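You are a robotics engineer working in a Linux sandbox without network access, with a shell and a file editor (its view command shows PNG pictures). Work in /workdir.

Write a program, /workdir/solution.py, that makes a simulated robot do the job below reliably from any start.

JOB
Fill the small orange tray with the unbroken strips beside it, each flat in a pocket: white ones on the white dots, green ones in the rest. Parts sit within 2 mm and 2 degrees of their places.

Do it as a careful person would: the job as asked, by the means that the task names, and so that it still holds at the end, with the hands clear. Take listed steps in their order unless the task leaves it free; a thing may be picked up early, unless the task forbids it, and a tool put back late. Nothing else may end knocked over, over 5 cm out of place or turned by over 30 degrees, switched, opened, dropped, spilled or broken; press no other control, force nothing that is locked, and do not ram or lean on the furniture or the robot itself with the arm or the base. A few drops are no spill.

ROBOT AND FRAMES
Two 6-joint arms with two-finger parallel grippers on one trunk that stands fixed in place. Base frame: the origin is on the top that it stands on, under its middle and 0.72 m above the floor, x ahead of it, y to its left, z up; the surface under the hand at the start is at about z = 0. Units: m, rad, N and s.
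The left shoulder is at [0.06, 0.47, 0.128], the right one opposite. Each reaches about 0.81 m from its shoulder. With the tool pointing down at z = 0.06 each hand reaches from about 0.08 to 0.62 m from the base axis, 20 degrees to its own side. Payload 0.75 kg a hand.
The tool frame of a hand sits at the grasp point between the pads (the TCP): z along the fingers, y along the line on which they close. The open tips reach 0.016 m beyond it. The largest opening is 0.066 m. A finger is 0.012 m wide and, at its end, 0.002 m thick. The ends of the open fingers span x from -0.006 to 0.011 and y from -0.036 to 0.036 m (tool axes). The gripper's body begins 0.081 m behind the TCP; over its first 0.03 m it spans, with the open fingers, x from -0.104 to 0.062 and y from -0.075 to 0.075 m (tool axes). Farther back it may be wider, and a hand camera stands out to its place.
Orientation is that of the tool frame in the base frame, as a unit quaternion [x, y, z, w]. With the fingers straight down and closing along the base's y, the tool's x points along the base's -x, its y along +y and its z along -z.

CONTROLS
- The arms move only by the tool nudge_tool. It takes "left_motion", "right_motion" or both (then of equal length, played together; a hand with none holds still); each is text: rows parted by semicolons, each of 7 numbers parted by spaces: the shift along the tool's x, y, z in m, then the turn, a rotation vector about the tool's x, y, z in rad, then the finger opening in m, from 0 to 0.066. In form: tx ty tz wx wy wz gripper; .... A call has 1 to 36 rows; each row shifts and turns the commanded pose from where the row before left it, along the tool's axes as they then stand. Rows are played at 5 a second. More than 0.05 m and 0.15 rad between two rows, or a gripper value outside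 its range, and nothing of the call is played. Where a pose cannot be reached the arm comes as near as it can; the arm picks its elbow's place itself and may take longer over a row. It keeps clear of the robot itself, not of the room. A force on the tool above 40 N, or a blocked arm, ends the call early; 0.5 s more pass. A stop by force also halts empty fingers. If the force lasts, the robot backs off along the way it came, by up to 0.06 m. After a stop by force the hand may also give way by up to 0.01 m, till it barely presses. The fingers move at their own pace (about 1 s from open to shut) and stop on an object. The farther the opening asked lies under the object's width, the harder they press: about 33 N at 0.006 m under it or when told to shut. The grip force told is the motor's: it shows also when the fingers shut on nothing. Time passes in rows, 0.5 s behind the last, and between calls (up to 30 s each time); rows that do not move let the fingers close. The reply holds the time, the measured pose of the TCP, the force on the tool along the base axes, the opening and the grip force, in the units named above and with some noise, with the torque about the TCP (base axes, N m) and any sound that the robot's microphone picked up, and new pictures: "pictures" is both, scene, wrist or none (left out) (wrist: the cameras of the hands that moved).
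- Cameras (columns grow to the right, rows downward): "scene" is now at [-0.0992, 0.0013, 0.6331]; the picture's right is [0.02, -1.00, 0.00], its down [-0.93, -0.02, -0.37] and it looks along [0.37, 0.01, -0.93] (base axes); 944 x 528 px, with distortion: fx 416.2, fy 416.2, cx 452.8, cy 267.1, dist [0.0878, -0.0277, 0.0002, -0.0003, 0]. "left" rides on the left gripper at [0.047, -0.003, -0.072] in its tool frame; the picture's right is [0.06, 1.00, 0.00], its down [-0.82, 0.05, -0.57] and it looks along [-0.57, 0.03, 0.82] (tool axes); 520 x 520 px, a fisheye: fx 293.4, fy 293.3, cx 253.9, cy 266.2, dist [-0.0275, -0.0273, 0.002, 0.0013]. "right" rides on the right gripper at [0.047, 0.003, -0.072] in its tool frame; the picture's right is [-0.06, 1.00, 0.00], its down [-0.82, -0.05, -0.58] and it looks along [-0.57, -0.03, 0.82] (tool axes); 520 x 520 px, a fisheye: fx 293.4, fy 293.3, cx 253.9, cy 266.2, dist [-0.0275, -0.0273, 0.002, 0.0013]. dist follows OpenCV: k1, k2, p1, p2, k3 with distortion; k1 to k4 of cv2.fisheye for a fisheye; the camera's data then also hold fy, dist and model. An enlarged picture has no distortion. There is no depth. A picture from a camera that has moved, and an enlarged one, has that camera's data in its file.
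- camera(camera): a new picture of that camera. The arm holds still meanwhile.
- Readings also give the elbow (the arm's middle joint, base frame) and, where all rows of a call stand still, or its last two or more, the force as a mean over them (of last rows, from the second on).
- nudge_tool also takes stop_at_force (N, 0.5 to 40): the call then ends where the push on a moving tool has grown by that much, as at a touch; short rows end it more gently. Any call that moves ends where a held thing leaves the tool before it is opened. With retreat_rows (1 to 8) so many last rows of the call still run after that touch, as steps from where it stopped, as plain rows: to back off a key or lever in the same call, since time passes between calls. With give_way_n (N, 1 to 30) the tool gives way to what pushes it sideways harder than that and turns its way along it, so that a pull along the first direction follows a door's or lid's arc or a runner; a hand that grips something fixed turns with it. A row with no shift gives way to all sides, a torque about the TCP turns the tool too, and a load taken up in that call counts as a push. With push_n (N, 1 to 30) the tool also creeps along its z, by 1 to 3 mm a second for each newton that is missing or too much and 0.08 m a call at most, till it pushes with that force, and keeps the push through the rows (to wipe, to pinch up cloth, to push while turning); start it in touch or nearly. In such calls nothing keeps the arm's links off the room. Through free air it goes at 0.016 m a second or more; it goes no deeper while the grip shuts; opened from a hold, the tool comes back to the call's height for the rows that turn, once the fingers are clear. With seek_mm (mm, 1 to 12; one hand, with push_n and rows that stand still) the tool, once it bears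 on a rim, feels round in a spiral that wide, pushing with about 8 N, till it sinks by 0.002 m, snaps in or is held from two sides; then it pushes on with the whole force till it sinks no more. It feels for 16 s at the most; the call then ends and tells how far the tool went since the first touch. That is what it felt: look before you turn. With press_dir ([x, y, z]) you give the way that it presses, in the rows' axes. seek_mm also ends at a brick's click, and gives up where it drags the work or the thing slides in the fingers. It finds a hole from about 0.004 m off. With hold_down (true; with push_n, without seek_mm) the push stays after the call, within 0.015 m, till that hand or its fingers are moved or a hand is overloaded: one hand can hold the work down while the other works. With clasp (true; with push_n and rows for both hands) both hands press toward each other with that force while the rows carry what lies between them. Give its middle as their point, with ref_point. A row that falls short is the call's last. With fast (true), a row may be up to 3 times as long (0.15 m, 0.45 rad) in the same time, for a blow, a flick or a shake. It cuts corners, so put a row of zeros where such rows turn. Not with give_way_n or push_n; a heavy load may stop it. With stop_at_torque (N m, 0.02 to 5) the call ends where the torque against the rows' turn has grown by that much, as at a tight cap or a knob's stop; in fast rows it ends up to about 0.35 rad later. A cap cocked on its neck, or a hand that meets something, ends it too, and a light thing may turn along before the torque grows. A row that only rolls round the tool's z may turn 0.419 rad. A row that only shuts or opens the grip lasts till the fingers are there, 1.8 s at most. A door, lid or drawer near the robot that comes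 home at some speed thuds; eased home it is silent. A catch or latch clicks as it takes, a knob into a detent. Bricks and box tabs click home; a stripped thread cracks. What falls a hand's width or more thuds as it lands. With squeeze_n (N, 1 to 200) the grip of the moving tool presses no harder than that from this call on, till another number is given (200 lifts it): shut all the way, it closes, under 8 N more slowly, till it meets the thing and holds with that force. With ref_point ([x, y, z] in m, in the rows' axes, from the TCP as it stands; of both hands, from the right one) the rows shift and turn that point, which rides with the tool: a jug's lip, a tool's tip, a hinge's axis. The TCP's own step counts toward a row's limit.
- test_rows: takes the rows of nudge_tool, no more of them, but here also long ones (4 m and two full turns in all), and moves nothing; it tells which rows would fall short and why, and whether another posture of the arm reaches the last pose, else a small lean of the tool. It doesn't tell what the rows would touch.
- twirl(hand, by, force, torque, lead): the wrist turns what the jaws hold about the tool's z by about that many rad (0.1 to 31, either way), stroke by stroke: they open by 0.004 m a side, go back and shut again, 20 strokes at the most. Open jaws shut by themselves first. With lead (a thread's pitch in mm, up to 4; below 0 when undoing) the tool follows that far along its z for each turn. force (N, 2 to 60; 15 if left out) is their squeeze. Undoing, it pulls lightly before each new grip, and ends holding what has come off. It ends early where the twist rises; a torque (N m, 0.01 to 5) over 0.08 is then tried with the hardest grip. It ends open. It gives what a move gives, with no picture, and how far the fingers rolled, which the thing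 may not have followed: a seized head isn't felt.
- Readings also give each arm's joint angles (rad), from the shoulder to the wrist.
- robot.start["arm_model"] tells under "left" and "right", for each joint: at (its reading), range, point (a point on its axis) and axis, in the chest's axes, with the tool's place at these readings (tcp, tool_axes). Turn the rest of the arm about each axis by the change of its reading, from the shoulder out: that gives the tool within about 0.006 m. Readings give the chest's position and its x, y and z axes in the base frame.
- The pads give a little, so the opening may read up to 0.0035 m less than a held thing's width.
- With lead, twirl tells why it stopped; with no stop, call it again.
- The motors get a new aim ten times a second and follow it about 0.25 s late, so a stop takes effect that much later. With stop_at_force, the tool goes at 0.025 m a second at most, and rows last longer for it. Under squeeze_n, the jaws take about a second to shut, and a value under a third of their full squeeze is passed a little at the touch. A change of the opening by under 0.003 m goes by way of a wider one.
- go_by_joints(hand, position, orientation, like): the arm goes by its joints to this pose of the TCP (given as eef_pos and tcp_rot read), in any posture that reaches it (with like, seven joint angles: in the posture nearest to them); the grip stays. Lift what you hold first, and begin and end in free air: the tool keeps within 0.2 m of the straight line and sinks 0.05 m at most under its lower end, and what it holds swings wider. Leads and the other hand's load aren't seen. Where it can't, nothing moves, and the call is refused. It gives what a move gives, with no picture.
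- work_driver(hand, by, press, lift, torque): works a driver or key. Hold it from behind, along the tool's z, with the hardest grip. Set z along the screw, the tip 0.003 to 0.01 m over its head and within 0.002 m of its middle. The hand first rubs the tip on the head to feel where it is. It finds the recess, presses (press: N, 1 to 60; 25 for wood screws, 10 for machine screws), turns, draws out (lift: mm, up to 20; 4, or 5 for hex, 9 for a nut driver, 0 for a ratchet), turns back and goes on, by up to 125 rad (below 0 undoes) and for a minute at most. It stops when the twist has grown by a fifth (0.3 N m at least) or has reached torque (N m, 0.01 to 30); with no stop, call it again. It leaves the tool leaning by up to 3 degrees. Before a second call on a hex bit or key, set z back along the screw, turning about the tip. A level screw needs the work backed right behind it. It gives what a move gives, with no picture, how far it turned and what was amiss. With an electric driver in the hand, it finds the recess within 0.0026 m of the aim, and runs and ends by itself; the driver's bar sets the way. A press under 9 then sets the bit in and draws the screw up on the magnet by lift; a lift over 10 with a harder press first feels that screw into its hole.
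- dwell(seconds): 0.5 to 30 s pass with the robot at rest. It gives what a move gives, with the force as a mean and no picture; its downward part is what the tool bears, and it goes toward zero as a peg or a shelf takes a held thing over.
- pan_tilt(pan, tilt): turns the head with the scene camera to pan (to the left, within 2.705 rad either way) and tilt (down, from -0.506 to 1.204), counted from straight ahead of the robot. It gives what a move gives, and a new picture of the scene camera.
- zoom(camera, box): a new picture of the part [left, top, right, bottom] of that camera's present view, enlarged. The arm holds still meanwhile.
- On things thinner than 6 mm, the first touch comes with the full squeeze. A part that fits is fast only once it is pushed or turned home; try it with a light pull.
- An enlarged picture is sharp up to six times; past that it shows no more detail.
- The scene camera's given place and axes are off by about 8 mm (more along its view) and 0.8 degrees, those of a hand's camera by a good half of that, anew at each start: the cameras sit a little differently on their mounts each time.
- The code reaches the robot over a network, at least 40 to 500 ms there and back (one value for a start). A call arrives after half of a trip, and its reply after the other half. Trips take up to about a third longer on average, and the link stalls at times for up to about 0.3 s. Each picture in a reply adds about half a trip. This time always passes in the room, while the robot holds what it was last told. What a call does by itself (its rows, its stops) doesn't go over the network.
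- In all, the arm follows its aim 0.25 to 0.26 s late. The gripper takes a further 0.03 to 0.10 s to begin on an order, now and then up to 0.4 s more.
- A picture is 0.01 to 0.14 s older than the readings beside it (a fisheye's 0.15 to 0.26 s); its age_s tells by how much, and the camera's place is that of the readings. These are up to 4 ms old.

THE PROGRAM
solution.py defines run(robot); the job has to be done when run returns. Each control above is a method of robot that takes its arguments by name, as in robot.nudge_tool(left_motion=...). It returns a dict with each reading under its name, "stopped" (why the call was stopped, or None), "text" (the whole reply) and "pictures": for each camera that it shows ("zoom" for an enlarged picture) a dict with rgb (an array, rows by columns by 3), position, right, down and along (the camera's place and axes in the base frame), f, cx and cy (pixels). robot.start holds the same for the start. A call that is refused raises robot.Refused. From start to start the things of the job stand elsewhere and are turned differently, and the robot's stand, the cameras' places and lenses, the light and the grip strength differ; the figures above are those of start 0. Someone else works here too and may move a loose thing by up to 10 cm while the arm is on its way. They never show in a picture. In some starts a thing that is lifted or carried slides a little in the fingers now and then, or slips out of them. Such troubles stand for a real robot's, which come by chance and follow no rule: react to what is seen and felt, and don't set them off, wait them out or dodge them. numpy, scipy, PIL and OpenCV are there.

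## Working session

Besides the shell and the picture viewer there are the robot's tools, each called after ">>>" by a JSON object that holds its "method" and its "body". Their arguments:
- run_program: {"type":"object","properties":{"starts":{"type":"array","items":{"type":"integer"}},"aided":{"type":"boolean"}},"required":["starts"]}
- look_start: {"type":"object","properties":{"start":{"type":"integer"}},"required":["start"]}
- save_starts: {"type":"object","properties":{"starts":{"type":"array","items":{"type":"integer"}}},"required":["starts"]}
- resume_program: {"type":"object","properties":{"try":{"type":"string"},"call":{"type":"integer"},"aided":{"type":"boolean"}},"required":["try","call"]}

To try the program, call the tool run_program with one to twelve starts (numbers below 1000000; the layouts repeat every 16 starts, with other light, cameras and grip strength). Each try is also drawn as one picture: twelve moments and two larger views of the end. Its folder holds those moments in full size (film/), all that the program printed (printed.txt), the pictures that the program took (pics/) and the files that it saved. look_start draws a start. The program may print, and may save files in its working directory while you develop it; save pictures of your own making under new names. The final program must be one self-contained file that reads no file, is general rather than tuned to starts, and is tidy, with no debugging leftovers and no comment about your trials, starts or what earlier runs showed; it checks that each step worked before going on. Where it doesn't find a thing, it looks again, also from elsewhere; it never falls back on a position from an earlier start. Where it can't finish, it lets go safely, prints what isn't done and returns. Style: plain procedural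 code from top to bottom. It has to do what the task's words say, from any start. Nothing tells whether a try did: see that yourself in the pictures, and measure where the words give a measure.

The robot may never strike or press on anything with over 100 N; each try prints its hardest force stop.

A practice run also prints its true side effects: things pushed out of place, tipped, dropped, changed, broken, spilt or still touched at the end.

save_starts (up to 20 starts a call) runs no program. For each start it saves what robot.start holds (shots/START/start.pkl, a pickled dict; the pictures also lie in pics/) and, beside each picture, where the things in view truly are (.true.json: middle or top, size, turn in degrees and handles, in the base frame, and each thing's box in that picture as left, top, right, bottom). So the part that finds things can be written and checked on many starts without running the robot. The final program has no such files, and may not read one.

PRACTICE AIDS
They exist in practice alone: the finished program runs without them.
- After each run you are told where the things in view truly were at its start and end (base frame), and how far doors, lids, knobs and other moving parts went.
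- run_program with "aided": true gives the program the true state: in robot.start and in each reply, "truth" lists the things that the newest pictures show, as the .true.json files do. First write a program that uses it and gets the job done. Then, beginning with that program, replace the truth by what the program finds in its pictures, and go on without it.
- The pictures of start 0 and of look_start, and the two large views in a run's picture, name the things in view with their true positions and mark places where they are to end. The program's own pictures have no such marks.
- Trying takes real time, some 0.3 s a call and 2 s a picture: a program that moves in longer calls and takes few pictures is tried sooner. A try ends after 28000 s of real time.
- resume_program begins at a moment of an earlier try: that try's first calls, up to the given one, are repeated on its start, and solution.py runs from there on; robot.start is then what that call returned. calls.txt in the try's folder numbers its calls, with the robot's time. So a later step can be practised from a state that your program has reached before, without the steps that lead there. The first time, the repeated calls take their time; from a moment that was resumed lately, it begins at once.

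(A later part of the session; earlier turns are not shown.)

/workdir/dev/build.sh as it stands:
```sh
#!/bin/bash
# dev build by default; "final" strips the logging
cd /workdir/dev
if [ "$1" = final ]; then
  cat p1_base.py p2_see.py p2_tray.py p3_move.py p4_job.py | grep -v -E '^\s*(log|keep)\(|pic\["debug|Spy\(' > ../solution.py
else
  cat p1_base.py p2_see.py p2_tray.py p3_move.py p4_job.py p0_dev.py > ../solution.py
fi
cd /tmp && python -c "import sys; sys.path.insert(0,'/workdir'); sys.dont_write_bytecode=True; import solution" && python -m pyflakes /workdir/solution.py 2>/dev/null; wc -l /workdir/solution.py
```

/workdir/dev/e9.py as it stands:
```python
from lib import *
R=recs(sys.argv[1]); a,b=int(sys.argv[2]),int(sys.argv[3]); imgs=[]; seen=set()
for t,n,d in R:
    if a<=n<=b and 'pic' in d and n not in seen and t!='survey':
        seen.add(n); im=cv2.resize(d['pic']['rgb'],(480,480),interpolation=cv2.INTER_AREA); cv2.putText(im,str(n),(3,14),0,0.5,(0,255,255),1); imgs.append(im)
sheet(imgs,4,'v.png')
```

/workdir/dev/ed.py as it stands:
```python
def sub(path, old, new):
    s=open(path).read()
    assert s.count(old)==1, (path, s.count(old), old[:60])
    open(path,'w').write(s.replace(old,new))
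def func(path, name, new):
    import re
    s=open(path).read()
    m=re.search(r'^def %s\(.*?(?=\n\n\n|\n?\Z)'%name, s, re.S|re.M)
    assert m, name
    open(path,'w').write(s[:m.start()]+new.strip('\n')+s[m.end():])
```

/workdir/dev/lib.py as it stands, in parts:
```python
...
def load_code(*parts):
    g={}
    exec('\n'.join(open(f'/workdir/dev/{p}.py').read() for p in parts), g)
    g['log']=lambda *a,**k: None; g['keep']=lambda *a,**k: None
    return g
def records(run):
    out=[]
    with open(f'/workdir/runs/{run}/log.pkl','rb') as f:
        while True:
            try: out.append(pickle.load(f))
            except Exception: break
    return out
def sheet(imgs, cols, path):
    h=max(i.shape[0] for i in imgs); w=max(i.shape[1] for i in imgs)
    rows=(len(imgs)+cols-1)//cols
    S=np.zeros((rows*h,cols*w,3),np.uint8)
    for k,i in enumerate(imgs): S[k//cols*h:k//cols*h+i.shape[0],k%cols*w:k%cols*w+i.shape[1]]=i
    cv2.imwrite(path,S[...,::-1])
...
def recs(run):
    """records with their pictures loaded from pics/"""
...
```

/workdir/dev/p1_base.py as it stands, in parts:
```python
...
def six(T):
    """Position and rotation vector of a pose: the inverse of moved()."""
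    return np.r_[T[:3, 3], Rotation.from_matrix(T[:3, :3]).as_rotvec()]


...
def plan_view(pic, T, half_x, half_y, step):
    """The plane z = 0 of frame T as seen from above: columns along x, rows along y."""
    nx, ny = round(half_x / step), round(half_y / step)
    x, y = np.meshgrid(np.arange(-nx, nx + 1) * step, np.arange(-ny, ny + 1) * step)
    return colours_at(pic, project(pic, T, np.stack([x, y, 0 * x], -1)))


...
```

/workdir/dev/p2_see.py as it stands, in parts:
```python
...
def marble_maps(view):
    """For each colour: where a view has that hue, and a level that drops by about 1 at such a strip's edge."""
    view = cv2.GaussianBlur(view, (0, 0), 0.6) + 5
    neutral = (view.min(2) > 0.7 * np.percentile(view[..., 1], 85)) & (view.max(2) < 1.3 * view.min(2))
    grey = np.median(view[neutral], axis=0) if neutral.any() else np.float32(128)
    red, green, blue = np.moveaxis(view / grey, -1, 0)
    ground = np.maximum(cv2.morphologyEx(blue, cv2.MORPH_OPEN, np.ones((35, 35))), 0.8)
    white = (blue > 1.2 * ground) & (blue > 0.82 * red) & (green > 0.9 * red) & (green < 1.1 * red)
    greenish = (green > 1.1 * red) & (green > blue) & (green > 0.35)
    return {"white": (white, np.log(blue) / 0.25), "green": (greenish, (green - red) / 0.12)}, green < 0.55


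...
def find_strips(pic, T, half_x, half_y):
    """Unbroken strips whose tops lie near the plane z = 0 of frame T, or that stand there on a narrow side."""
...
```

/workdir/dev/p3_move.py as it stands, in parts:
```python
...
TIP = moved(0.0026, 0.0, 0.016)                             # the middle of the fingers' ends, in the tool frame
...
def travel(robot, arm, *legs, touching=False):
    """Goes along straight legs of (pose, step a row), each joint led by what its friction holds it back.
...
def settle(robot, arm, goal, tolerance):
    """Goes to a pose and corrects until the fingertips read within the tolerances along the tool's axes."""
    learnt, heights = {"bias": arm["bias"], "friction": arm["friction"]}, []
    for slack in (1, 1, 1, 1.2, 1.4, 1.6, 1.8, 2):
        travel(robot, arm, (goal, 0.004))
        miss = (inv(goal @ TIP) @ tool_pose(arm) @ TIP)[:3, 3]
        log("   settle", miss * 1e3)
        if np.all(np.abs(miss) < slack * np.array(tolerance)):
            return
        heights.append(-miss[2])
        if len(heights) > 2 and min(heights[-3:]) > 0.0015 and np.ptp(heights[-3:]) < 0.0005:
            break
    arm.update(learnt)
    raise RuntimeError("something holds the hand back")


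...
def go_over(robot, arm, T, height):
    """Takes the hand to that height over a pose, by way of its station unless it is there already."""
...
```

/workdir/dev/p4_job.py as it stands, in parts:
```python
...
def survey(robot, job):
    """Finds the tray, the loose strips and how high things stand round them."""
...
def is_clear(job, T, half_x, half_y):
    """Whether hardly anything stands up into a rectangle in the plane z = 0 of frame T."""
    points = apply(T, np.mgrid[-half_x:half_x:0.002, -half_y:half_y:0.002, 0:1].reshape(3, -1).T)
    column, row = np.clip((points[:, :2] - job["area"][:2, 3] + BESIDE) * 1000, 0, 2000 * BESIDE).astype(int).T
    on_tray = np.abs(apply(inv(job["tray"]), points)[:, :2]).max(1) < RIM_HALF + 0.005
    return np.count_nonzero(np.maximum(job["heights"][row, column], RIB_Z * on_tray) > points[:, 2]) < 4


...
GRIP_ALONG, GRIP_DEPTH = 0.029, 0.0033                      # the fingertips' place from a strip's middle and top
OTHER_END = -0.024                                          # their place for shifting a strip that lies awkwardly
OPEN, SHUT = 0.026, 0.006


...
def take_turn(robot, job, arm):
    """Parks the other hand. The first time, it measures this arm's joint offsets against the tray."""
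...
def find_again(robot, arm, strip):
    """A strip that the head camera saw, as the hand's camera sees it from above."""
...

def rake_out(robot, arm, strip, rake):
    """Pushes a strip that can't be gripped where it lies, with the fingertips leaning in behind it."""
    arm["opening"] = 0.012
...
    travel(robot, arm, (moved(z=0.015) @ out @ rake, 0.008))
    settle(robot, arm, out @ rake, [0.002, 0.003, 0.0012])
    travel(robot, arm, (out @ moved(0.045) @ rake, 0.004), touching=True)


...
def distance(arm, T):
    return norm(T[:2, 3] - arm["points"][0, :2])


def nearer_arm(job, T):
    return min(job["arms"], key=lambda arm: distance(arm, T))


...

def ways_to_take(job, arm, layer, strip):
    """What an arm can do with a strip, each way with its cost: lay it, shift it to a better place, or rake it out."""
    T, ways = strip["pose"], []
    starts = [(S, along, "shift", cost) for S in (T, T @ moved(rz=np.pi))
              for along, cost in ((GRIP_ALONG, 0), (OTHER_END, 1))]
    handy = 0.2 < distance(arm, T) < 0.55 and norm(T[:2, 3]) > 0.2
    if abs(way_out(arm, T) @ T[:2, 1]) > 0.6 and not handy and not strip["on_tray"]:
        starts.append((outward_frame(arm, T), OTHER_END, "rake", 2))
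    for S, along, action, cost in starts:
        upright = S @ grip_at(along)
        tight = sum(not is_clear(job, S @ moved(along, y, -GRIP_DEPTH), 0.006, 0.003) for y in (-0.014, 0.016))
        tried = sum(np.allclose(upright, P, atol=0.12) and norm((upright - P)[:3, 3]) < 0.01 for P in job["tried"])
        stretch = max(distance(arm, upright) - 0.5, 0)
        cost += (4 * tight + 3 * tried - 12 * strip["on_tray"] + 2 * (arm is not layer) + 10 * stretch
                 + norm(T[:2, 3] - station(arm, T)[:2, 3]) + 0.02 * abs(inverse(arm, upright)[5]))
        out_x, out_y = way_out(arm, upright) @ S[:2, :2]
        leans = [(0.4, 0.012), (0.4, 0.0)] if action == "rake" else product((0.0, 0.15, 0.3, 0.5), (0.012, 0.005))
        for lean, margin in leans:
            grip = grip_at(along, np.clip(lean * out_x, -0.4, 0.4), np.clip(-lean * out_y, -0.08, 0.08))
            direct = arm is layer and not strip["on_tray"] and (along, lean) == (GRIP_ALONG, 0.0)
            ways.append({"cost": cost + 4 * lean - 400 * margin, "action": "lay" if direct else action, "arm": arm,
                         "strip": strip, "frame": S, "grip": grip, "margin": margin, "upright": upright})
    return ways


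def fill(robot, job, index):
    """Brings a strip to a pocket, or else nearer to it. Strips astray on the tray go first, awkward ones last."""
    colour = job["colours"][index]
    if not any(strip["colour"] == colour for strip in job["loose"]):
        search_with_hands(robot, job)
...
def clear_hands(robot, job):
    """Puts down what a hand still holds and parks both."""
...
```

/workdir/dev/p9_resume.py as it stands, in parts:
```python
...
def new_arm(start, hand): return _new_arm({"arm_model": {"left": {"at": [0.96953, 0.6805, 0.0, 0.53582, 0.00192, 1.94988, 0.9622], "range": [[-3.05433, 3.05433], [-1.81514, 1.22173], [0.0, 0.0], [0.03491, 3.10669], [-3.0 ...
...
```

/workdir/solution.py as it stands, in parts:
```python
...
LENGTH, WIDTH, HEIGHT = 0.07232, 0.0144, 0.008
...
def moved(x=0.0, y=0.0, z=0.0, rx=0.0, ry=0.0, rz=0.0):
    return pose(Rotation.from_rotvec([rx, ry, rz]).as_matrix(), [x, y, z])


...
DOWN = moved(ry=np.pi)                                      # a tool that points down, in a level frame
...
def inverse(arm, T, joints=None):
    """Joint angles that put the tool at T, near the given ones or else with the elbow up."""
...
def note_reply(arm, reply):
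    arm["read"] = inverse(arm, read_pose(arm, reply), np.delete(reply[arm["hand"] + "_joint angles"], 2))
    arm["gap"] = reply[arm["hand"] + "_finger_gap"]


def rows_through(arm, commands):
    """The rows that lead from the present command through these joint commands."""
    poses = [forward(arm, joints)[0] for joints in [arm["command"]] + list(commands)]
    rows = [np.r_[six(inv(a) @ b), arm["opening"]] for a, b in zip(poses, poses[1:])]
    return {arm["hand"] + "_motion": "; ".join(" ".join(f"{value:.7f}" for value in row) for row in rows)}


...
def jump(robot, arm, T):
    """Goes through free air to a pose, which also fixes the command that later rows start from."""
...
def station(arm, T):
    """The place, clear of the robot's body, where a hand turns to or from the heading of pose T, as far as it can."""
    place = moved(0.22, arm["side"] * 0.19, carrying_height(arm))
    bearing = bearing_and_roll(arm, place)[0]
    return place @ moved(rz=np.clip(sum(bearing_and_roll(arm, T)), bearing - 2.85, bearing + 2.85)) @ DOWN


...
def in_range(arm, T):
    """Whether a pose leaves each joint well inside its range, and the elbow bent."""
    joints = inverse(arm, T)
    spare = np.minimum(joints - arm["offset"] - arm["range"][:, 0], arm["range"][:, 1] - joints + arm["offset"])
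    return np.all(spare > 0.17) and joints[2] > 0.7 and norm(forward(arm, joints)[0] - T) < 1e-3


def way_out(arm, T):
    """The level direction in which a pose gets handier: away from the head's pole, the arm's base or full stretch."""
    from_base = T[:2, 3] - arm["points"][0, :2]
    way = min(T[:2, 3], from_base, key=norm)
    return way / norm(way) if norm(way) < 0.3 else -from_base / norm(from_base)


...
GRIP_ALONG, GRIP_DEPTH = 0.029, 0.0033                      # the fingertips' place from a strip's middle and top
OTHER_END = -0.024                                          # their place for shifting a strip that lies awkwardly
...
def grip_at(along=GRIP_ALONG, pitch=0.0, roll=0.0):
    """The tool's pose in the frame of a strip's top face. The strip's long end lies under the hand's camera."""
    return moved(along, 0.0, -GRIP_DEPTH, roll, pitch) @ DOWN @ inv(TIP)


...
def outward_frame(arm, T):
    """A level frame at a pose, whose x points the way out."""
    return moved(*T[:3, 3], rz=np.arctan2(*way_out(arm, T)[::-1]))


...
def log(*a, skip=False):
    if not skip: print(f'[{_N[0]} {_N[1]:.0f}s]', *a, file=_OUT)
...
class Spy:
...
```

```bash
cd /workdir/dev; python - <<'E'
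import pickle,glob
st=pickle.load(open('/workdir/shots/12/start.pkl','rb'))
src=open('p9_resume.py').read().split('\n')
line=[l for l in src if l.startswith('def new_arm')][0]
open('p9_base.py','w').write("\n\n_new_arm = new_arm\n"+line+"\n")
print(line[-200:])
E
cat > p9_probe.py <<'E'

def run(robot):
    arm = new_arm(robot.start, "right")
    note_reply(arm, robot.start)
    jump(robot, arm, moved(0.30, -0.46, 0.2) @ DOWN)
    arm["offset"] = np.array([41.7, 24.7, -39.4, -79.5, -19.2, -13.6]) / 1e3
    T = moved(0.066, -0.320, HEIGHT, rz=0.0)
    why = {}
    def test(G, sub, margin):
        way = [inverse(arm, moved(*inward * way_out(arm, G), height) @ G) - sub for height in (0.03, 0.0) for inward in (0.0, -margin)]
        waiting = inverse(arm, station(arm, G))
        turn = np.linspace([*waiting[:5], arm["command"][5]], waiting, 4)
        text = robot.test_rows(**rows_through(arm, [*turn, *way]))["text"]
        return text
    starts = [(S, along, "shift") for S in (T, T @ moved(rz=np.pi)) for along in (GRIP_ALONG, OTHER_END)] + [(outward_frame(arm, T), OTHER_END, "rake")]
    for k, (S, along, action) in enumerate(starts):
        upright = S @ grip_at(along)
        out_x, out_y = way_out(arm, upright) @ S[:2, :2]
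        for lean in ((0.0, 0.15, 0.3) if action == "shift" else (0.0, 0.2, 0.4, 0.6)):
            G = S @ grip_at(along, lean * out_x, -lean * out_y)
            line = ''
            for sub in (0, arm["offset"]):
                for m in (0, 0.005, 0.012):
                    t = test(G, sub, m); ok = "every row is in reach" in t
                    line += '+' if ok else '-'
                    if not ok: why.setdefault((k, lean), t)
                line += ' '
            print(k, action, along, lean, in_range(arm, G), line, np.round(inverse(arm, G), 2).tolist())
    for k in list(why)[::2]: print(k, why[k][:330])
E
./build.sh; cat p9_base.py p9_probe.py >> ../solution.py
```

```text
alse, False, False], "tcp": [0.3779, -0.3096, 0.0791], "tool_axes": [[-0.9999, -0.0038, 0.0161], [-0.004, 1.0, -0.0092], [-0.0161, -0.0093, -0.9998]]}}, "chest position": [0.0001, -0.0, 0.128]}, hand)
1164 /workdir/solution.py
```

>>> {"method": "resume_program", "body": {"try": "027_start46", "call": 3, "aided": true}}

```text
start 46: the program ran to its end; ended at 50 s after 97 calls; force stops 0; side effects: none; picture: runs/028_start46/film.png
truly, at the start (base frame, m): marble strip middle [0.121, 0.182, 0.004], turned -77.0 degrees; marble strip middle [0.277, 0.203, 0.004], turned -101.0 degrees; marble strip middle [0.331, -0.022, 0.004], turned -3.0 degrees; marble strip middle [0.342, -0.127, 0.004], turned -36.0 degrees; marble strip middle [0.219, -0.22, 0.004], turned -3.0 degrees; marble strip middle [0.16, -0.295, 0.004], turned -23.0 degrees; marble strip middle [0.007, -0.139, 0.004], turned -10.0 degrees; marble strip middle [-0.021, 0.123, 0.004], turned -87.0 degrees; marble strip middle [-0.029, 0.277, 0.004], turned -85.0 degrees; marble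 strip middle [0.008, 0.211, 0.004], turned -91.0 degrees; marble strip middle [0.217, 0.201, 0.004], turned -104.0 degrees; marble strip middle [0.129, -0.238, 0.004], turned 5.0 degrees; marble strip middle [0.059, -0.32, 0.004], turned -1.0 degrees; marble strip middle [0.015, -0.2, 0.004], turned 17.0 degrees; marble strip middle [0.262, 0.329, 0.004], turned -90.0 degrees; small pattern tray middle [0.165, 0.005, 0.004], turned -89.0 degrees
truly, at the end (base frame, m): marble strip middle [0.121, 0.182, 0.004], turned -77.0 degrees; marble strip middle [0.277, 0.203, 0.004], turned -101.0 degrees; marble strip middle [0.331, -0.022, 0.004], turned -3.0 degrees; marble strip middle [0.342, -0.127, 0.004], turned -36.0 degrees; marble strip middle [0.219, -0.22, 0.004], turned -3.0 degrees; marble strip middle [0.16, -0.295, 0.004], turned -23.0 degrees; marble strip middle [0.007, -0.139, 0.004], turned -10.0 degrees; marble strip middle [-0.021, 0.123, 0.004], turned -87.0 degrees; marble strip middle [-0.029, 0.277, 0.004], turned -85.0 degrees; marble strip middle [0.008, 0.211, 0.004], turned -91.0 degrees; marble strip middle [0.217, 0.201, 0.004], turned -104.0 degrees; marble strip middle [0.129, -0.238, 0.004], turned 5.0 degrees; marble strip middle [0.059, -0.32, 0.004], turned -1.0 degrees; marble strip middle [0.015, -0.2, 0.004], turned 17.0 degrees; marble strip middle [0.262, 0.329, 0.004], turned -90.0 degrees; laid stone strip middle [0.424, 0.442, 0.008], turned 48.0 degrees
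 shift 0.029 0.3 True --- ---  [1.74, -0.15, 2.55, -0.0, 1.03, -1.4]
3 shift -0.024 0.0 True --- ---  [1.39, -0.41, 2.74, -0.0, 0.81, -1.75]
3 shift -0.024 0.15 True --- ---  [1.39, -0.28, 2.65, -0.0, 0.92, -1.75]
3 shift -0.024 0.3 True ++- ---  [1.39, -0.15, 2.55, -0.0, 1.03, -1.75]
4 rake -0.024 0.0 True --- ---  [1.53, -0.52, 2.81, 0.0, 0.85, -0.0]
4 rake -0.024 0.2 True ++- ---  [1.53, -0.32, 2.69, 0.0, 0.97, -0.0]
4 rake -0.024 0.4 True +++ +--  [1.53, -0.13, 2.58, 0.0, 1.09, -0.0]
4 rake -0.024 0.6 True +++ ++-  [1.53, 0.05, 2.47, 0.0, 1.23, -0.0]
(0, 0.0) right hand would fall short: row 5, 6, 7, 8 (row 5: the arm would meet the robot's body; short by 0.009 m and 0.0 rad; no clear posture reaches the last pose from here; it does with the tool turned by [-0.262, 0.0, 0.0] rad about the base axes)
(0, 0.3) right hand would fall short: row 8 (row 8: the arm would meet the robot's body; short by 0.005 m and 0.0 rad; no clear posture reaches the last pose from here; it does with the tool turned by [-0.262, 0.0, 0.017] rad about the base axes)
(1, 0.15) right hand would fall short: row 5, 6, 7, 8 (row 5: the arm would meet the robot's body; short by 0.015 m and 0.017 rad; no clear posture reaches the last pose from here; it does with the tool turned by [-0.262, 0.0, 0.0] rad about the base axes)
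(2, 0.0) right hand would fall short: row 5, 6, 7, 8 (row 5: the arm would meet the robot's body; short by 0.031 m and 0.0 rad; no clear posture reaches the last pose from here; it does with the tool turned by [-0.524, 0.0, 0.0] rad about the base axes)
(2, 0.3) right hand would fall short: row 7, 8 (row 7: the arm would meet the robot's body; short by 0.021 m and 0.0 rad; no clear posture reaches the last pose from here; it does with the tool turned by [-0.192, -0.175, 0.052] rad about the base axes)
(3, 0.15) right hand would fall short: row 7, 8 (row 7: the arm would meet the robot's body; short by 0.031 m and 0.0 rad; no clear posture reaches the last pose from here; it does with the tool turned by [-0.192, -0.175, 0.035] rad about the base axes)
(4, 0.0) right hand would fall short: row 7, 8 (row 7: the arm would meet the robot's body; short by 0.029 m and 0.0 rad; no clear posture reaches the last pose from here; it does with the tool turned by [-0.192, -0.175, 0.0] rad about the base axes)
(4, 0.4) right hand would fall short: row 6 (row 6: the arm would meet the robot's body; short by 0.004 m and 0.0 rad; another posture of the arm reaches the last pose)
```

```bash
cd /workdir/runs; head -16 028_start46/printed.txt; cd ../dev; python e9.py 020_start30 477 490; ls ../runs/018_start14/film; grep -n "rake" ../runs/0{19,20,21,22,27}*/out.txt | cut -c1-190 | head; grep -n "rake" -l ../runs/*/out.txt
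```

```text
0 shift 0.029 0.0 True --- ---  [1.33, -0.4, 2.73, 0.0, 0.81, 1.32]
0 shift 0.029 0.15 True --- ---  [1.33, -0.27, 2.64, 0.0, 0.92, 1.32]
0 shift 0.029 0.3 True ++- ---  [1.33, -0.14, 2.55, 0.0, 1.03, 1.32]
1 shift -0.024 0.0 True --- ---  [1.67, -0.42, 2.75, 0.0, 0.81, 1.67]
1 shift -0.024 0.15 True --- ---  [1.67, -0.28, 2.65, 0.0, 0.92, 1.67]
1 shift -0.024 0.3 True +-- ---  [1.67, -0.15, 2.56, 0.0, 1.03, 1.67]
2 shift 0.029 0.0 True --- ---  [1.74, -0.41, 2.74, -0.0, 0.81, -1.4]
2 shift 0.029 0.15 True --- ---  [1.74, -0.28, 2.65, -0.0, 0.92, -1.4]
2 shift 0.029 0.3 True --- ---  [1.74, -0.15, 2.55, -0.0, 1.03, -1.4]
3 shift -0.024 0.0 True --- ---  [1.39, -0.41, 2.74, -0.0, 0.81, -1.75]
3 shift -0.024 0.15 True --- ---  [1.39, -0.28, 2.65, -0.0, 0.92, -1.75]
3 shift -0.024 0.3 True ++- ---  [1.39, -0.15, 2.55, -0.0, 1.03, -1.75]
4 rake -0.024 0.0 True --- ---  [1.53, -0.52, 2.81, 0.0, 0.85, -0.0]
4 rake -0.024 0.2 True ++- ---  [1.53, -0.32, 2.69, 0.0, 0.97, -0.0]
4 rake -0.024 0.4 True +++ +--  [1.53, -0.13, 2.58, 0.0, 1.09, -0.0]
4 rake -0.024 0.6 True +++ ++-  [1.53, 0.05, 2.47, 0.0, 1.23, -0.0]
00_0s.png
01_18s.png
02_36s.png
03_59s.png
04_74s.png
05_103s.png
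06_135s.png
07_156s.png
08_185s.png
09_219s.png
10_245s.png
11_270s.png
../runs/019_start30/out.txt:492:[423 741s] pick right green [ 397.7  -46.4    8.  -116.2] cost 5.85 rake [-24.    0.   -3.3  -0.  400.    0. ] 0.012
../runs/018_start10/out.txt
../runs/018_start14/out.txt
../runs/019_start30/out.txt
```

```bash
cd /workdir/dev; python - <<'E'
from lib import *
imgs=[]
for run,ns in (('027_start43',(341,)),('027_start47',(44,)),('027_start36',(79,)),('027_start40',(128,))):
    seen=set()
    for t,n,d in recs(run):
        if n in ns and 'pic' in d and n not in seen:
            seen.add(n); imgs.append(d['pic']['rgb'])
sheet(imgs,2,'v.png')
np.set_printoptions(precision=1)
for t,n,d in records('027_start36'):
    if t=='travel' and 69<=n<=83:
        print(n,len(d['way']),'miss',(d['way'][-1]-d['read'])*1e3,'lead',d['lead'],'bias',d['bias']*1e3,'fr',d['friction'][:3]*1e3)
E
```

```text
69 4 miss [ 1.2 -1.6  6.1 -1.2  0.8  0.4] lead [ 0.   1.   1.  -0.6 -1.   1. ] bias [-0.1  1.8 -4.8 -0.7  0.8  3.9] fr [ 3.9 13.   4. ]
70 2 miss [ 0.5 -1.3  5.3  0.4 -0.2 -1.2] lead [ 0.6 -0.8  1.  -0.6  0.4  0.2] bias [-0.1  1.  -1.7 -0.7  0.9  4. ] fr [ 3.9 12.7  5.2]
71 2 miss [ 0.3 -0.3 -3.3  0.2  7.3 -1.2] lead [ 0.2 -0.6  1.   0.2 -0.1 -0.6] bias [-0.1  1.   0.9 -0.7  0.9  4. ] fr [ 3.9 12.7  6.3]
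72 2 miss [ 0.9 -1.5 -1.8 -1.1 -1.4  0.2] lead [ 0.2 -0.2 -1.   0.1  1.  -0.6] bias [-0.1  1.  -0.7 -0.7  0.9  4. ] fr [ 3.9 12.7  5.6]
73 2 miss [ 0.5 -0.7  0.2 -1.7  3.  -2. ] lead [ 0.5 -0.7 -0.9 -0.6 -0.7  0.1] bias [-0.1  1.  -1.6 -0.7  0.7  4. ] fr [ 3.9 12.7  6. ]
77 7 miss [ 1.   2.8 -4.8 -2.  -0.4 -0.2] lead [ 0. -1. -1. -0.  1.  0.] bias [-0.1  1.  -1.6 -0.7  0.7  4. ] fr [ 3.9 12.7  6. ]
78 19 miss [-1.4  3.6 -8.6  0.2  4.2 -4.2] lead [ 1.   1.   1.  -0.9 -1.   1. ] bias [-0.1  2.4 -4.1 -0.7  0.6  4. ] fr [ 3.9 12.1  6.9]
80 5 miss [-1.8  2.2  1.7  2.3  4.7  1.6] lead [-0.5  0.9  1.  -0.  -1.   1. ] bias [-0.8  4.2 -8.4 -0.7  1.2  2.8] fr [ 3.6 12.8  5.2]
81 2 miss [-0.1 -0.8  8.3 -0.6 -8.5 -0.6] lead [-0.9  1.   0.8  1.   1.   0.8] bias [-0.8  5.3 -7.5 -0.7  1.9  3.3] fr [ 3.6 13.2  5.5]
82 2 miss [-0.3 -0.5  7.7  0.1 -2.7 -1. ] lead [-0.  -0.4  1.  -0.3 -1.  -0.3] bias [-0.8  5.  -7.5 -0.8  0.7  3.3] fr [ 3.6 13.1  5.5]
83 4 miss [ 1.4 -2.6  6.  -1.4  8.2 -2.9] lead [-0.  -1.  -1.  -0.1  1.  -1. ] bias [-0.8  4.2 -8.4 -0.7  1.2  2.8] fr [ 3.6 12.8  5.2]
```

View /workdir/dev/v.png

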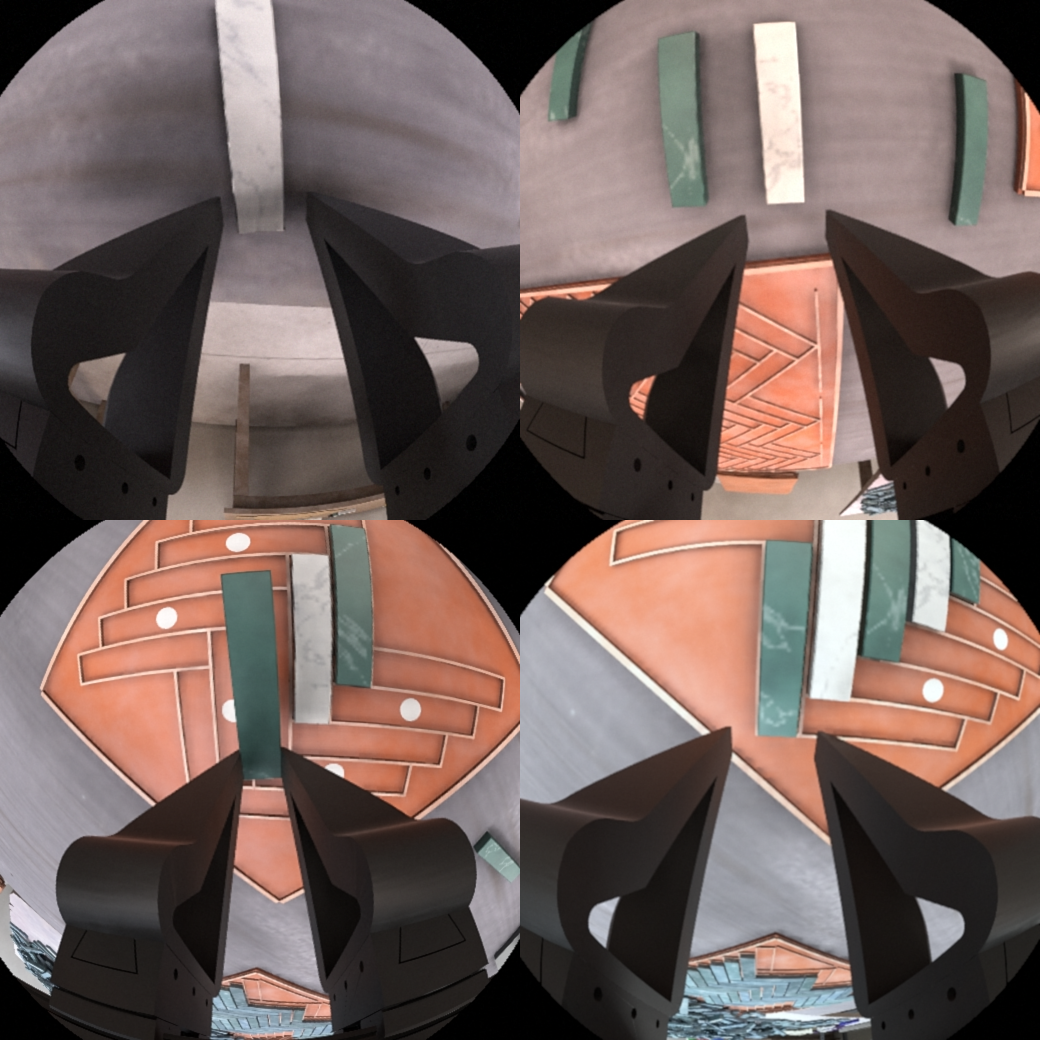

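```bash
cd /workdir/dev; python - <<'E'
from lib import *
g=load_code('p1_base','p2_see','p2_tray','p3_move','p4_job'); globals().update(g)
np.set_printoptions(precision=2)
import glob
from multiprocessing import Pool
def one(run):
    out=[]
    for t,n,d in recs(run):
        if t=='coarse':
            pic=d['pic']; T=inv(pic['pose'])@d['S']
            view=cv2.GaussianBlur(plan_view(pic,T,0.13,0.13,0.001),(0,0),0.6)+5
            neutral = (view.min(2) > 0.7 * np.percentile(view[..., 1], 85)) & (view.max(2) < 1.3 * view.min(2))
            grey=np.median(view[neutral],axis=0)
            v=view/grey
            patch=v[118:143,105:156]
            prof=np.median(patch,axis=1)
            k=(prof[:,2] if d['colour']=='white' else prof[:,1]/prof[:,0])
            k=np.convolve(k,np.ones(9),'valid').argmax()+4
            r,gr,b=prof[k]
            out.append((run,n,d['colour'],b,b/r,gr/r,gr/b,gr))
    return out
runs=[os.path.basename(p) for p in sorted(glob.glob('/workdir/runs/027_*')+glob.glob('/workdir/runs/020_*')+glob.glob('/workdir/runs/019_*'))]
with Pool(8) as P: R=sum(P.map(one,runs),[])
for c in ('white','green'):
    A=np.array([r[3:] for r in R if r[2]==c]); L=[r[:2] for r in R if r[2]==c]
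    print(c,len(A))
    for j,name in enumerate(['b','b/r','g/r','g/b','g']):
        o=A[:,j].argsort(); print('  ',name,A[o[:5],j],np.median(A[:,j]).round(2),A[o[-5:],j],L[o[0]],L[o[-1]])
E
```

```text
white 202
   b [1.06 1.09 1.09 1.16 1.2 ] 1.52 [1.66 1.67 1.68 1.77 1.78] ('020_start19', 289) ('019_start31', 215)
   b/r [0.92 0.95 0.95 0.95 0.96] 0.98 [1.03 1.03 1.03 1.03 1.04] ('020_start28', 103) ('019_start20', 91)
   g/r [1.01 1.01 1.01 1.01 1.01] 1.02 [1.05 1.06 1.07 1.08 1.08] ('020_start19', 354) ('019_start20', 91)
   g/b [0.99 1.   1.01 1.02 1.02] 1.05 [1.07 1.07 1.07 1.07 1.11] ('020_start30', 434) ('020_start28', 103)
   g [1.1  1.13 1.16 1.2  1.21] 1.6 [1.74 1.75 1.77 1.83 1.84] ('027_start46', 374) ('019_start31', 215)
green 300
   b [0.56 0.62 0.64 0.68 0.68] 0.81 [0.99 1.02 1.03 1.09 1.14] ('019_start23', 228) ('020_start19', 184)
   b/r [1.14 1.15 1.16 1.16 1.17] 1.23 [1.31 1.31 1.31 1.31 1.33] ('020_start26', 249) ('020_start30', 389)
   g/r [1.21 1.24 1.25 1.26 1.26] 1.34 [1.41 1.41 1.41 1.42 1.43] ('020_start26', 249) ('019_start23', 228)
   g/b [1.02 1.04 1.04 1.05 1.05] 1.09 [1.11 1.11 1.12 1.12 1.12] ('019_start23', 350) ('019_start17', 252)
   g [0.61 0.66 0.68 0.74 0.74] 0.88 [1.06 1.09 1.09 1.16 1.21] ('019_start23', 228) ('020_start19', 184)
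```

```bash
cd /workdir/dev; python - <<'E'
from lib import *
g=load_code('p1_base','p2_see','p2_tray','p3_move','p4_job'); globals().update(g)
np.set_printoptions(precision=2)
for t,n,d in recs('027_start47'):
    if t=='coarse' and n<60:
        pic=d['pic']; T=inv(pic['pose'])@d['S']
        view=plan_view(pic,T,0.13,0.13,0.001)
        print(n,[(s['colour'],(six(s['pose'])[[0,1,5]]*1e3).round().tolist(),round(float(s['score']),2)) for s in find_strips(pic,T,0.13,0.13)])
        maps,dark=marble_maps(view)
        if n==44:
            im=np.hstack([view.astype(np.uint8),np.dstack([maps['white'][0],maps['green'][0],dark]).astype(np.uint8)*255])
            cv2.imwrite('v.png',cv2.resize(im,None,fx=2,fy=2)[...,::-1]); 
            v=cv2.GaussianBlur(view,(0,0),0.6)+5
            neutral = (v.min(2) > 0.7 * np.percentile(v[..., 1], 85)) & (v.max(2) < 1.3 * v.min(2))
            print(np.median(v[neutral],axis=0), v[120:145:3,130])
E
grep -A8 "^\[49 " ../runs/027_start47/out.txt | cut -c1-200
```

```text
14 [('white', [18.0, 96.0, 2618.0], 1.0), ('white', [-28.0, -52.0, 3089.0], 1.0), ('green', [-2.0, 0.0, 0.0], 1.0), ('green', [-24.0, -102.0, 2618.0], 0.88), ('green', [-62.0, 72.0, 105.0], 0.59)]
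44 [('green', [6.0, 84.0, 52.0], 1.0), ('green', [-6.0, -38.0, 3089.0], 1.0)]
[171.16 150.23 147.66] [[114.53 101.41  98.67]
 [257.42 233.7  219.27]
 [259.6  237.08 223.28]
 [259.63 242.24 227.07]
 [259.49 240.69 226.79]
 [240.99 229.35 218.61]
 [132.36 116.19 115.61]
 [150.72 132.64 130.96]
 [155.19 136.6  133.98]]
52 [('white', [8.0, 0.0, 0.0], 1.0), ('green', [-2.0, -86.0, 52.0], 1.0), ('white', [100.0, 0.0, 419.0], 0.82), ('green', [8.0, 36.0, 3089.0], 0.81)]
[49 108s] pick right white [ 244.4 -215.3    8.  3089.2] cost 0.08 lay [29.   0.  -3.3  0.  -0.   0. ] 0.012
[52 125s]   near [(array([8., 0., 0.]), 0.0144, 1.0)]
[52 125s]    free pitch [ 0.1 -5.8]
[52 125s]    strip 2 0.001 [100. 100. 100. 100.] [-0.  -1.2  0.2  0.  -0.  -4. ]
[54 130s]    settle [ 0.  -0.6 -0.3]
[55 131s]    free pitch [-0.2 -8.3]
[55 131s]    strip 2 0.001 [100.   88.6 100.  100. ] [ 0.1 -0.6 -0.1 -0.  -0.1 -0.5]
[55 131s]   grip miss [ 0.5 -0.1 -0.3]
[57 134s]   gap 0.0134
```

View /workdir/dev/v.png

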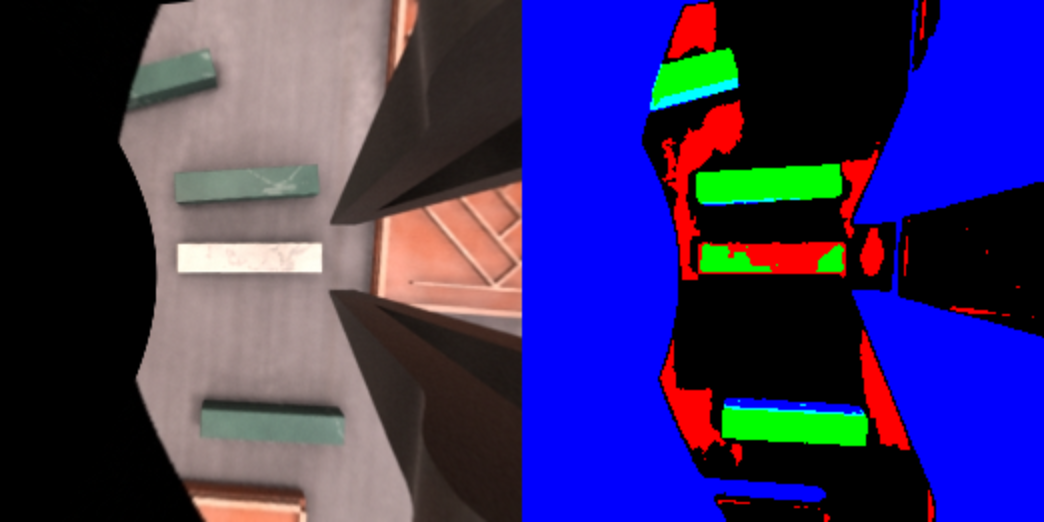

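```bash
cd /workdir/dev; python - <<'E'
from ed import *
sub('p2_see.py','''    ground = np.maximum(cv2.morphologyEx(blue''','''    red = np.maximum(red, green * (view[..., 0] > 253))     # an overexposed red reads too low
    ground = np.maximum(cv2.morphologyEx(blue''')
sub('p3_move.py','''len(heights) > 2 and min(heights[-3:]) > 0.0015 and np.ptp(heights[-3:]) < 0.0005''','''len(heights) > 3 and min(heights[-4:]) > 0.0015 and np.ptp(heights[-4:]) < 0.0007''')
func('p4_job.py','rake_out','''def rake_out(robot, arm, strip, rake):
    """Slides out a strip that can't be gripped where it lies, with the fingertips leaning in behind it or on it."""
    arm["opening"] = 0.012
    go_over(robot, arm, outward_frame(arm, strip["pose"]) @ moved(0.05) @ rake, 0.028)
    out = outward_frame(arm, find_again(robot, arm, strip)["pose"])
    travel(robot, arm, (moved(z=0.018) @ out @ rake, 0.008))
    settle(robot, arm, moved(z=0.008) @ out @ rake, [0.002, 0.003, 0.0015])
    travel(robot, arm, (out @ rake, 0.002), (out @ moved(0.045) @ rake, 0.004), touching=True)
''')
func('p4_job.py','ways_to_take','''def ways_to_take(job, arm, layer, strip):
    """What an arm can do with a strip, each way with its cost: lay it, shift it to a better place, or rake it out."""
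    T, ways = strip["pose"], []
    starts = [(S, along, "shift", cost) for S in (T, T @ moved(rz=np.pi))
              for along, cost in ((GRIP_ALONG, 0), (OTHER_END, 1))]
    handy = 0.2 < distance(arm, T) < 0.55 and norm(T[:2, 3]) > 0.2
    if not handy and not strip["on_tray"]:
        starts.append((outward_frame(arm, T), RAKE_ON_TOP, "rake", 9))
        if abs(way_out(arm, T) @ T[:2, 1]) > 0.6:
            starts.append((outward_frame(arm, T), RAKE_BEHIND, "rake", 2))
    for S, along, action, cost in starts:
        upright = S @ grip_at(along)
        tight = sum(not is_clear(job, S @ moved(along, y, -GRIP_DEPTH), 0.006, 0.003) for y in (-0.014, 0.016))
        tried = sum(np.allclose(upright, P, atol=0.12) and norm((upright - P)[:3, 3]) < 0.01 for P in job["tried"])
        stretch = max(distance(arm, upright) - 0.5, 0)
        cost += (4 * tight + 3 * tried - 12 * strip["on_tray"] + 2 * (arm is not layer) + 10 * stretch
                 + norm(T[:2, 3] - station(arm, T)[:2, 3]) + 0.02 * abs(inverse(arm, upright)[5]))
        out_x, out_y = way_out(arm, upright) @ S[:2, :2]
        if action == "rake":
            leans, margins, most_pitch = (0.4, 0.6), (0.012, 0.005, 0.0), 0.6
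        else:
            leans, margins, most_pitch = (0.0, 0.15, 0.3, 0.5), (0.012, 0.005), 0.4
        for lean, margin in product(leans, margins):
            grip = grip_at(along, np.clip(lean * out_x, -most_pitch, most_pitch), np.clip(-lean * out_y, -0.08, 0.08))
            direct = arm is layer and not strip["on_tray"] and (along, lean) == (GRIP_ALONG, 0.0)
            ways.append({"cost": cost + 4 * lean - 400 * margin, "action": "lay" if direct else action, "arm": arm,
                         "strip": strip, "frame": S, "grip": grip, "margin": margin, "upright": upright})
    return ways
''')
sub('p4_job.py','''OPEN, SHUT = 0.026, 0.006
''','''RAKE_BEHIND, RAKE_ON_TOP = -0.024, -0.005                   # where they come down to slide a strip out
OPEN, SHUT = 0.026, 0.006
''')
sub('p4_job.py','RAKE_ON_TOP, "rake", 9)','RAKE_ON_TOP, "rake", 3)')
E
cat > p9_awk.py <<'E'


_ways = ways_to_take
def run(robot):
    global ways_to_take
    mode = int(abs(robot.start["pictures"]["scene"]["f"]) * 1000) % 3 if MODE is None else MODE
    robot = Spy(robot)
    job = {"arms": [new_arm(robot.start, hand) for hand in ("left", "right")], "laid": {}, "tried": [], "troubles": 0}
    def only(job, arm, layer, strip):
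        W = _ways(job, arm, layer, strip)
        def sel(w):
            x, _, _, _, p, _ = six(w["grip"] @ TIP @ DOWN)
            return w["action"] == "rake" and [x < -0.02 and p > 0.5, x > -0.02, True][mode]
        return [w for w in W if sel(w)]
    ways_to_take = only
    for k in range(3):
        try:
            clear_hands(robot, job); survey(robot, job)
            if k == 0:
                for arm in job["arms"]: take_turn(robot, job, arm)
            near = sorted(job["loose"], key=lambda s: distance(nearer_arm(job, s["pose"]), s["pose"]))
            print(mode, [(round(distance(nearer_arm(job, s["pose"]), s["pose"]), 3)) for s in near[:3]])
            if k == 2: break
            job["loose"] = near[:1]
            job["colours"][0] = near[0]["colour"]
            fill(robot, job, 0)
        except (RuntimeError, robot.Refused) as trouble:
            log("TROUBLE", trouble); print(trouble)
E
./build.sh; (echo; echo "MODE = 0"; cat p9_awk.py) >> ../solution.py
```

```text
1171 /workdir/solution.py
```

>>> {"method": "run_program", "body": {"starts": [46,42], "aided": true}}

```text
start 46: the program ran to its end; ended at 116 s after 41 calls; force stops 0; side effects: none; picture: runs/029_start46/film.png
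truly, at the start (base frame, m): marble strip middle [0.121, 0.182, 0.004], turned -77.0 degrees; marble strip middle [0.277, 0.203, 0.004], turned -101.0 degrees; marble strip middle [0.331, -0.022, 0.004], turned -3.0 degrees; marble strip middle [0.342, -0.127, 0.004], turned -36.0 degrees; marble strip middle [0.219, -0.22, 0.004], turned -3.0 degrees; marble strip middle [0.16, -0.295, 0.004], turned -23.0 degrees; marble strip middle [0.007, -0.139, 0.004], turned -10.0 degrees; marble strip middle [-0.021, 0.123, 0.004], turned -87.0 degrees; marble strip middle [-0.029, 0.277, 0.004], turned -85.0 degrees; marble strip middle [0.008, 0.211, 0.004], turned -91.0 degrees; marble strip middle [0.217, 0.201, 0.004], turned -104.0 degrees; marble strip middle [0.129, -0.238, 0.004], turned 5.0 degrees; marble strip middle [0.059, -0.32, 0.004], turned -1.0 degrees; marble strip middle [0.015, -0.2, 0.004], turned 17.0 degrees; marble strip middle [0.262, 0.329, 0.004], turned -90.0 degrees; small pattern tray middle [0.165, 0.005, 0.004], turned -89.0 degrees
truly, at the end (base frame, m): marble strip middle [0.121, 0.182, 0.004], turned -77.0 degrees; marble strip middle [0.277, 0.203, 0.004], turned -101.0 degrees; marble strip middle [0.331, -0.022, 0.004], turned -3.0 degrees; marble strip middle [0.342, -0.127, 0.004], turned -36.0 degrees; marble strip middle [0.219, -0.22, 0.004], turned -3.0 degrees; marble strip middle [0.16, -0.295, 0.004], turned -23.0 degrees; marble strip middle [0.007, -0.139, 0.004], turned -10.0 degrees; marble strip middle [-0.021, 0.123, 0.004], turned -87.0 degrees; marble strip middle [-0.029, 0.277, 0.004], turned -85.0 degrees; marble strip middle [0.008, 0.211, 0.004], turned -91.0 degrees; marble strip middle [0.217, 0.201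, 0.004], turned -104.0 degrees; marble strip middle [0.129, -0.233, 0.004], turned -4.0 degrees; marble strip middle [0.062, -0.243, 0.004], turned -4.0 degrees; marble strip middle [0.015, -0.2, 0.004], turned 17.0 degrees; marble strip middle [0.262, 0.329, 0.004], turned -90.0 degrees; laid stone strip middle [0.424, 0.442, 0.008], turned 48.0 degrees
0 [np.float64(0.152), np.float64(0.206), np.float64(0.21)]
0 [np.float64(0.19), np.float64(0.206), np.float64(0.21)]
0 [np.float64(0.206), np.float64(0.21), np.float64(0.228)]

start 42: the program ran to its end; ended at 104 s after 41 calls; force stops 0; side effects: none; picture: runs/029_start42/film.png
truly, at the start (base frame, m): marble strip middle [0.118, 0.196, 0.004], turned -73.0 degrees; marble strip middle [0.288, 0.184, 0.004], turned -62.0 degrees; marble strip middle [0.361, -0.043, 0.004], turned -6.0 degrees; marble strip middle [0.308, -0.139, 0.004], turned -25.0 degrees; marble strip middle [0.143, -0.28, 0.004], turned 9.0 degrees; marble strip middle [0.203, -0.154, 0.004], turned -24.0 degrees; marble strip middle [0.028, -0.145, 0.004], turned -13.0 degrees; marble strip middle [0.167, 0.165, 0.004], turned -89.0 degrees; marble strip middle [0.054, 0.231, 0.004], turned -90.0 degrees; marble strip middle [0.014, 0.161, 0.004], turned -85.0 degrees; marble strip middle [0.231, 0.324, 0.004], turned -93.0 degrees; marble strip middle [0.17, -0.221, 0.004], turned -14.0 degrees; marble strip middle [0.134, -0.331, 0.004], turned -23.0 degrees; marble strip middle [0.042, -0.239, 0.004], turned 34.0 degrees; marble strip middle [0.201, 0.22, 0.004], turned -88.0 degrees; small pattern tray middle [0.165, 0.005, 0.004], turned -89.0 degrees
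truly, at the end (base frame, m): marble strip middle [0.118, 0.196, 0.004], turned -73.0 degrees; marble strip middle [0.288, 0.184, 0.004], turned -62.0 degrees; marble strip middle [0.361, -0.043, 0.004], turned -6.0 degrees; marble strip middle [0.308, -0.139, 0.004], turned -25.0 degrees; marble strip middle [0.156, -0.232, 0.004], turned -13.0 degrees; marble strip middle [0.203, -0.154, 0.004], turned -24.0 degrees; marble strip middle [0.028, -0.145, 0.004], turned -13.0 degrees; marble strip middle [0.167, 0.165, 0.004], turned -89.0 degrees; marble strip middle [0.054, 0.231, 0.004], turned -90.0 degrees; marble strip middle [0.014, 0.161, 0.004], turned -85.0 degrees; marble strip middle [0.231, 0.324, 0.004], turned -93.0 degrees; marble strip middle [0.17, -0.221, 0.004], turned -13.0 degrees; marble strip middle [0.171, -0.25, 0.004], turned -13.0 degrees; marble strip middle [0.042, -0.239, 0.004], turned 34.0 degrees; marble strip middle [0.201, 0.22, 0.004], turned -88.0 degrees; laid stone strip middle [0.424, 0.442, 0.008], turned 48.0 degrees
0 [np.float64(0.148), np.float64(0.198), np.float64(0.225)]
0 [np.float64(0.19), np.float64(0.208), np.float64(0.225)]
0 [np.float64(0.225), np.float64(0.233), np.float64(0.244)]
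```

```bash
cd /workdir/dev; grep -E "pick|settle|REPLY|TROUBLE" ../runs/029_start46/out.txt | cut -c1-200 | head; sed -i 's/if k == 2: break/if k == 1: break/' p9_awk.py; ./build.sh; (echo; echo "MODE = 1"; cat p9_awk.py) >> ../solution.py
```

```text
[20 47s] pick right green [  64.1 -318.     8.  1543.6] cost 7.4 rake [-24.    0.   -3.3  -0.  600.    0. ] 0.005
[24 61s]    settle [0.  0.3 0.9]
[31 77s] pick right green [  68.1 -280.     8.  1528. ] cost 4.58 rake [-24.    0.   -3.3  -0.  600.    0. ] 0.012
[35 98s]    settle [0.2 0.2 0.1]
1171 /workdir/solution.py
```

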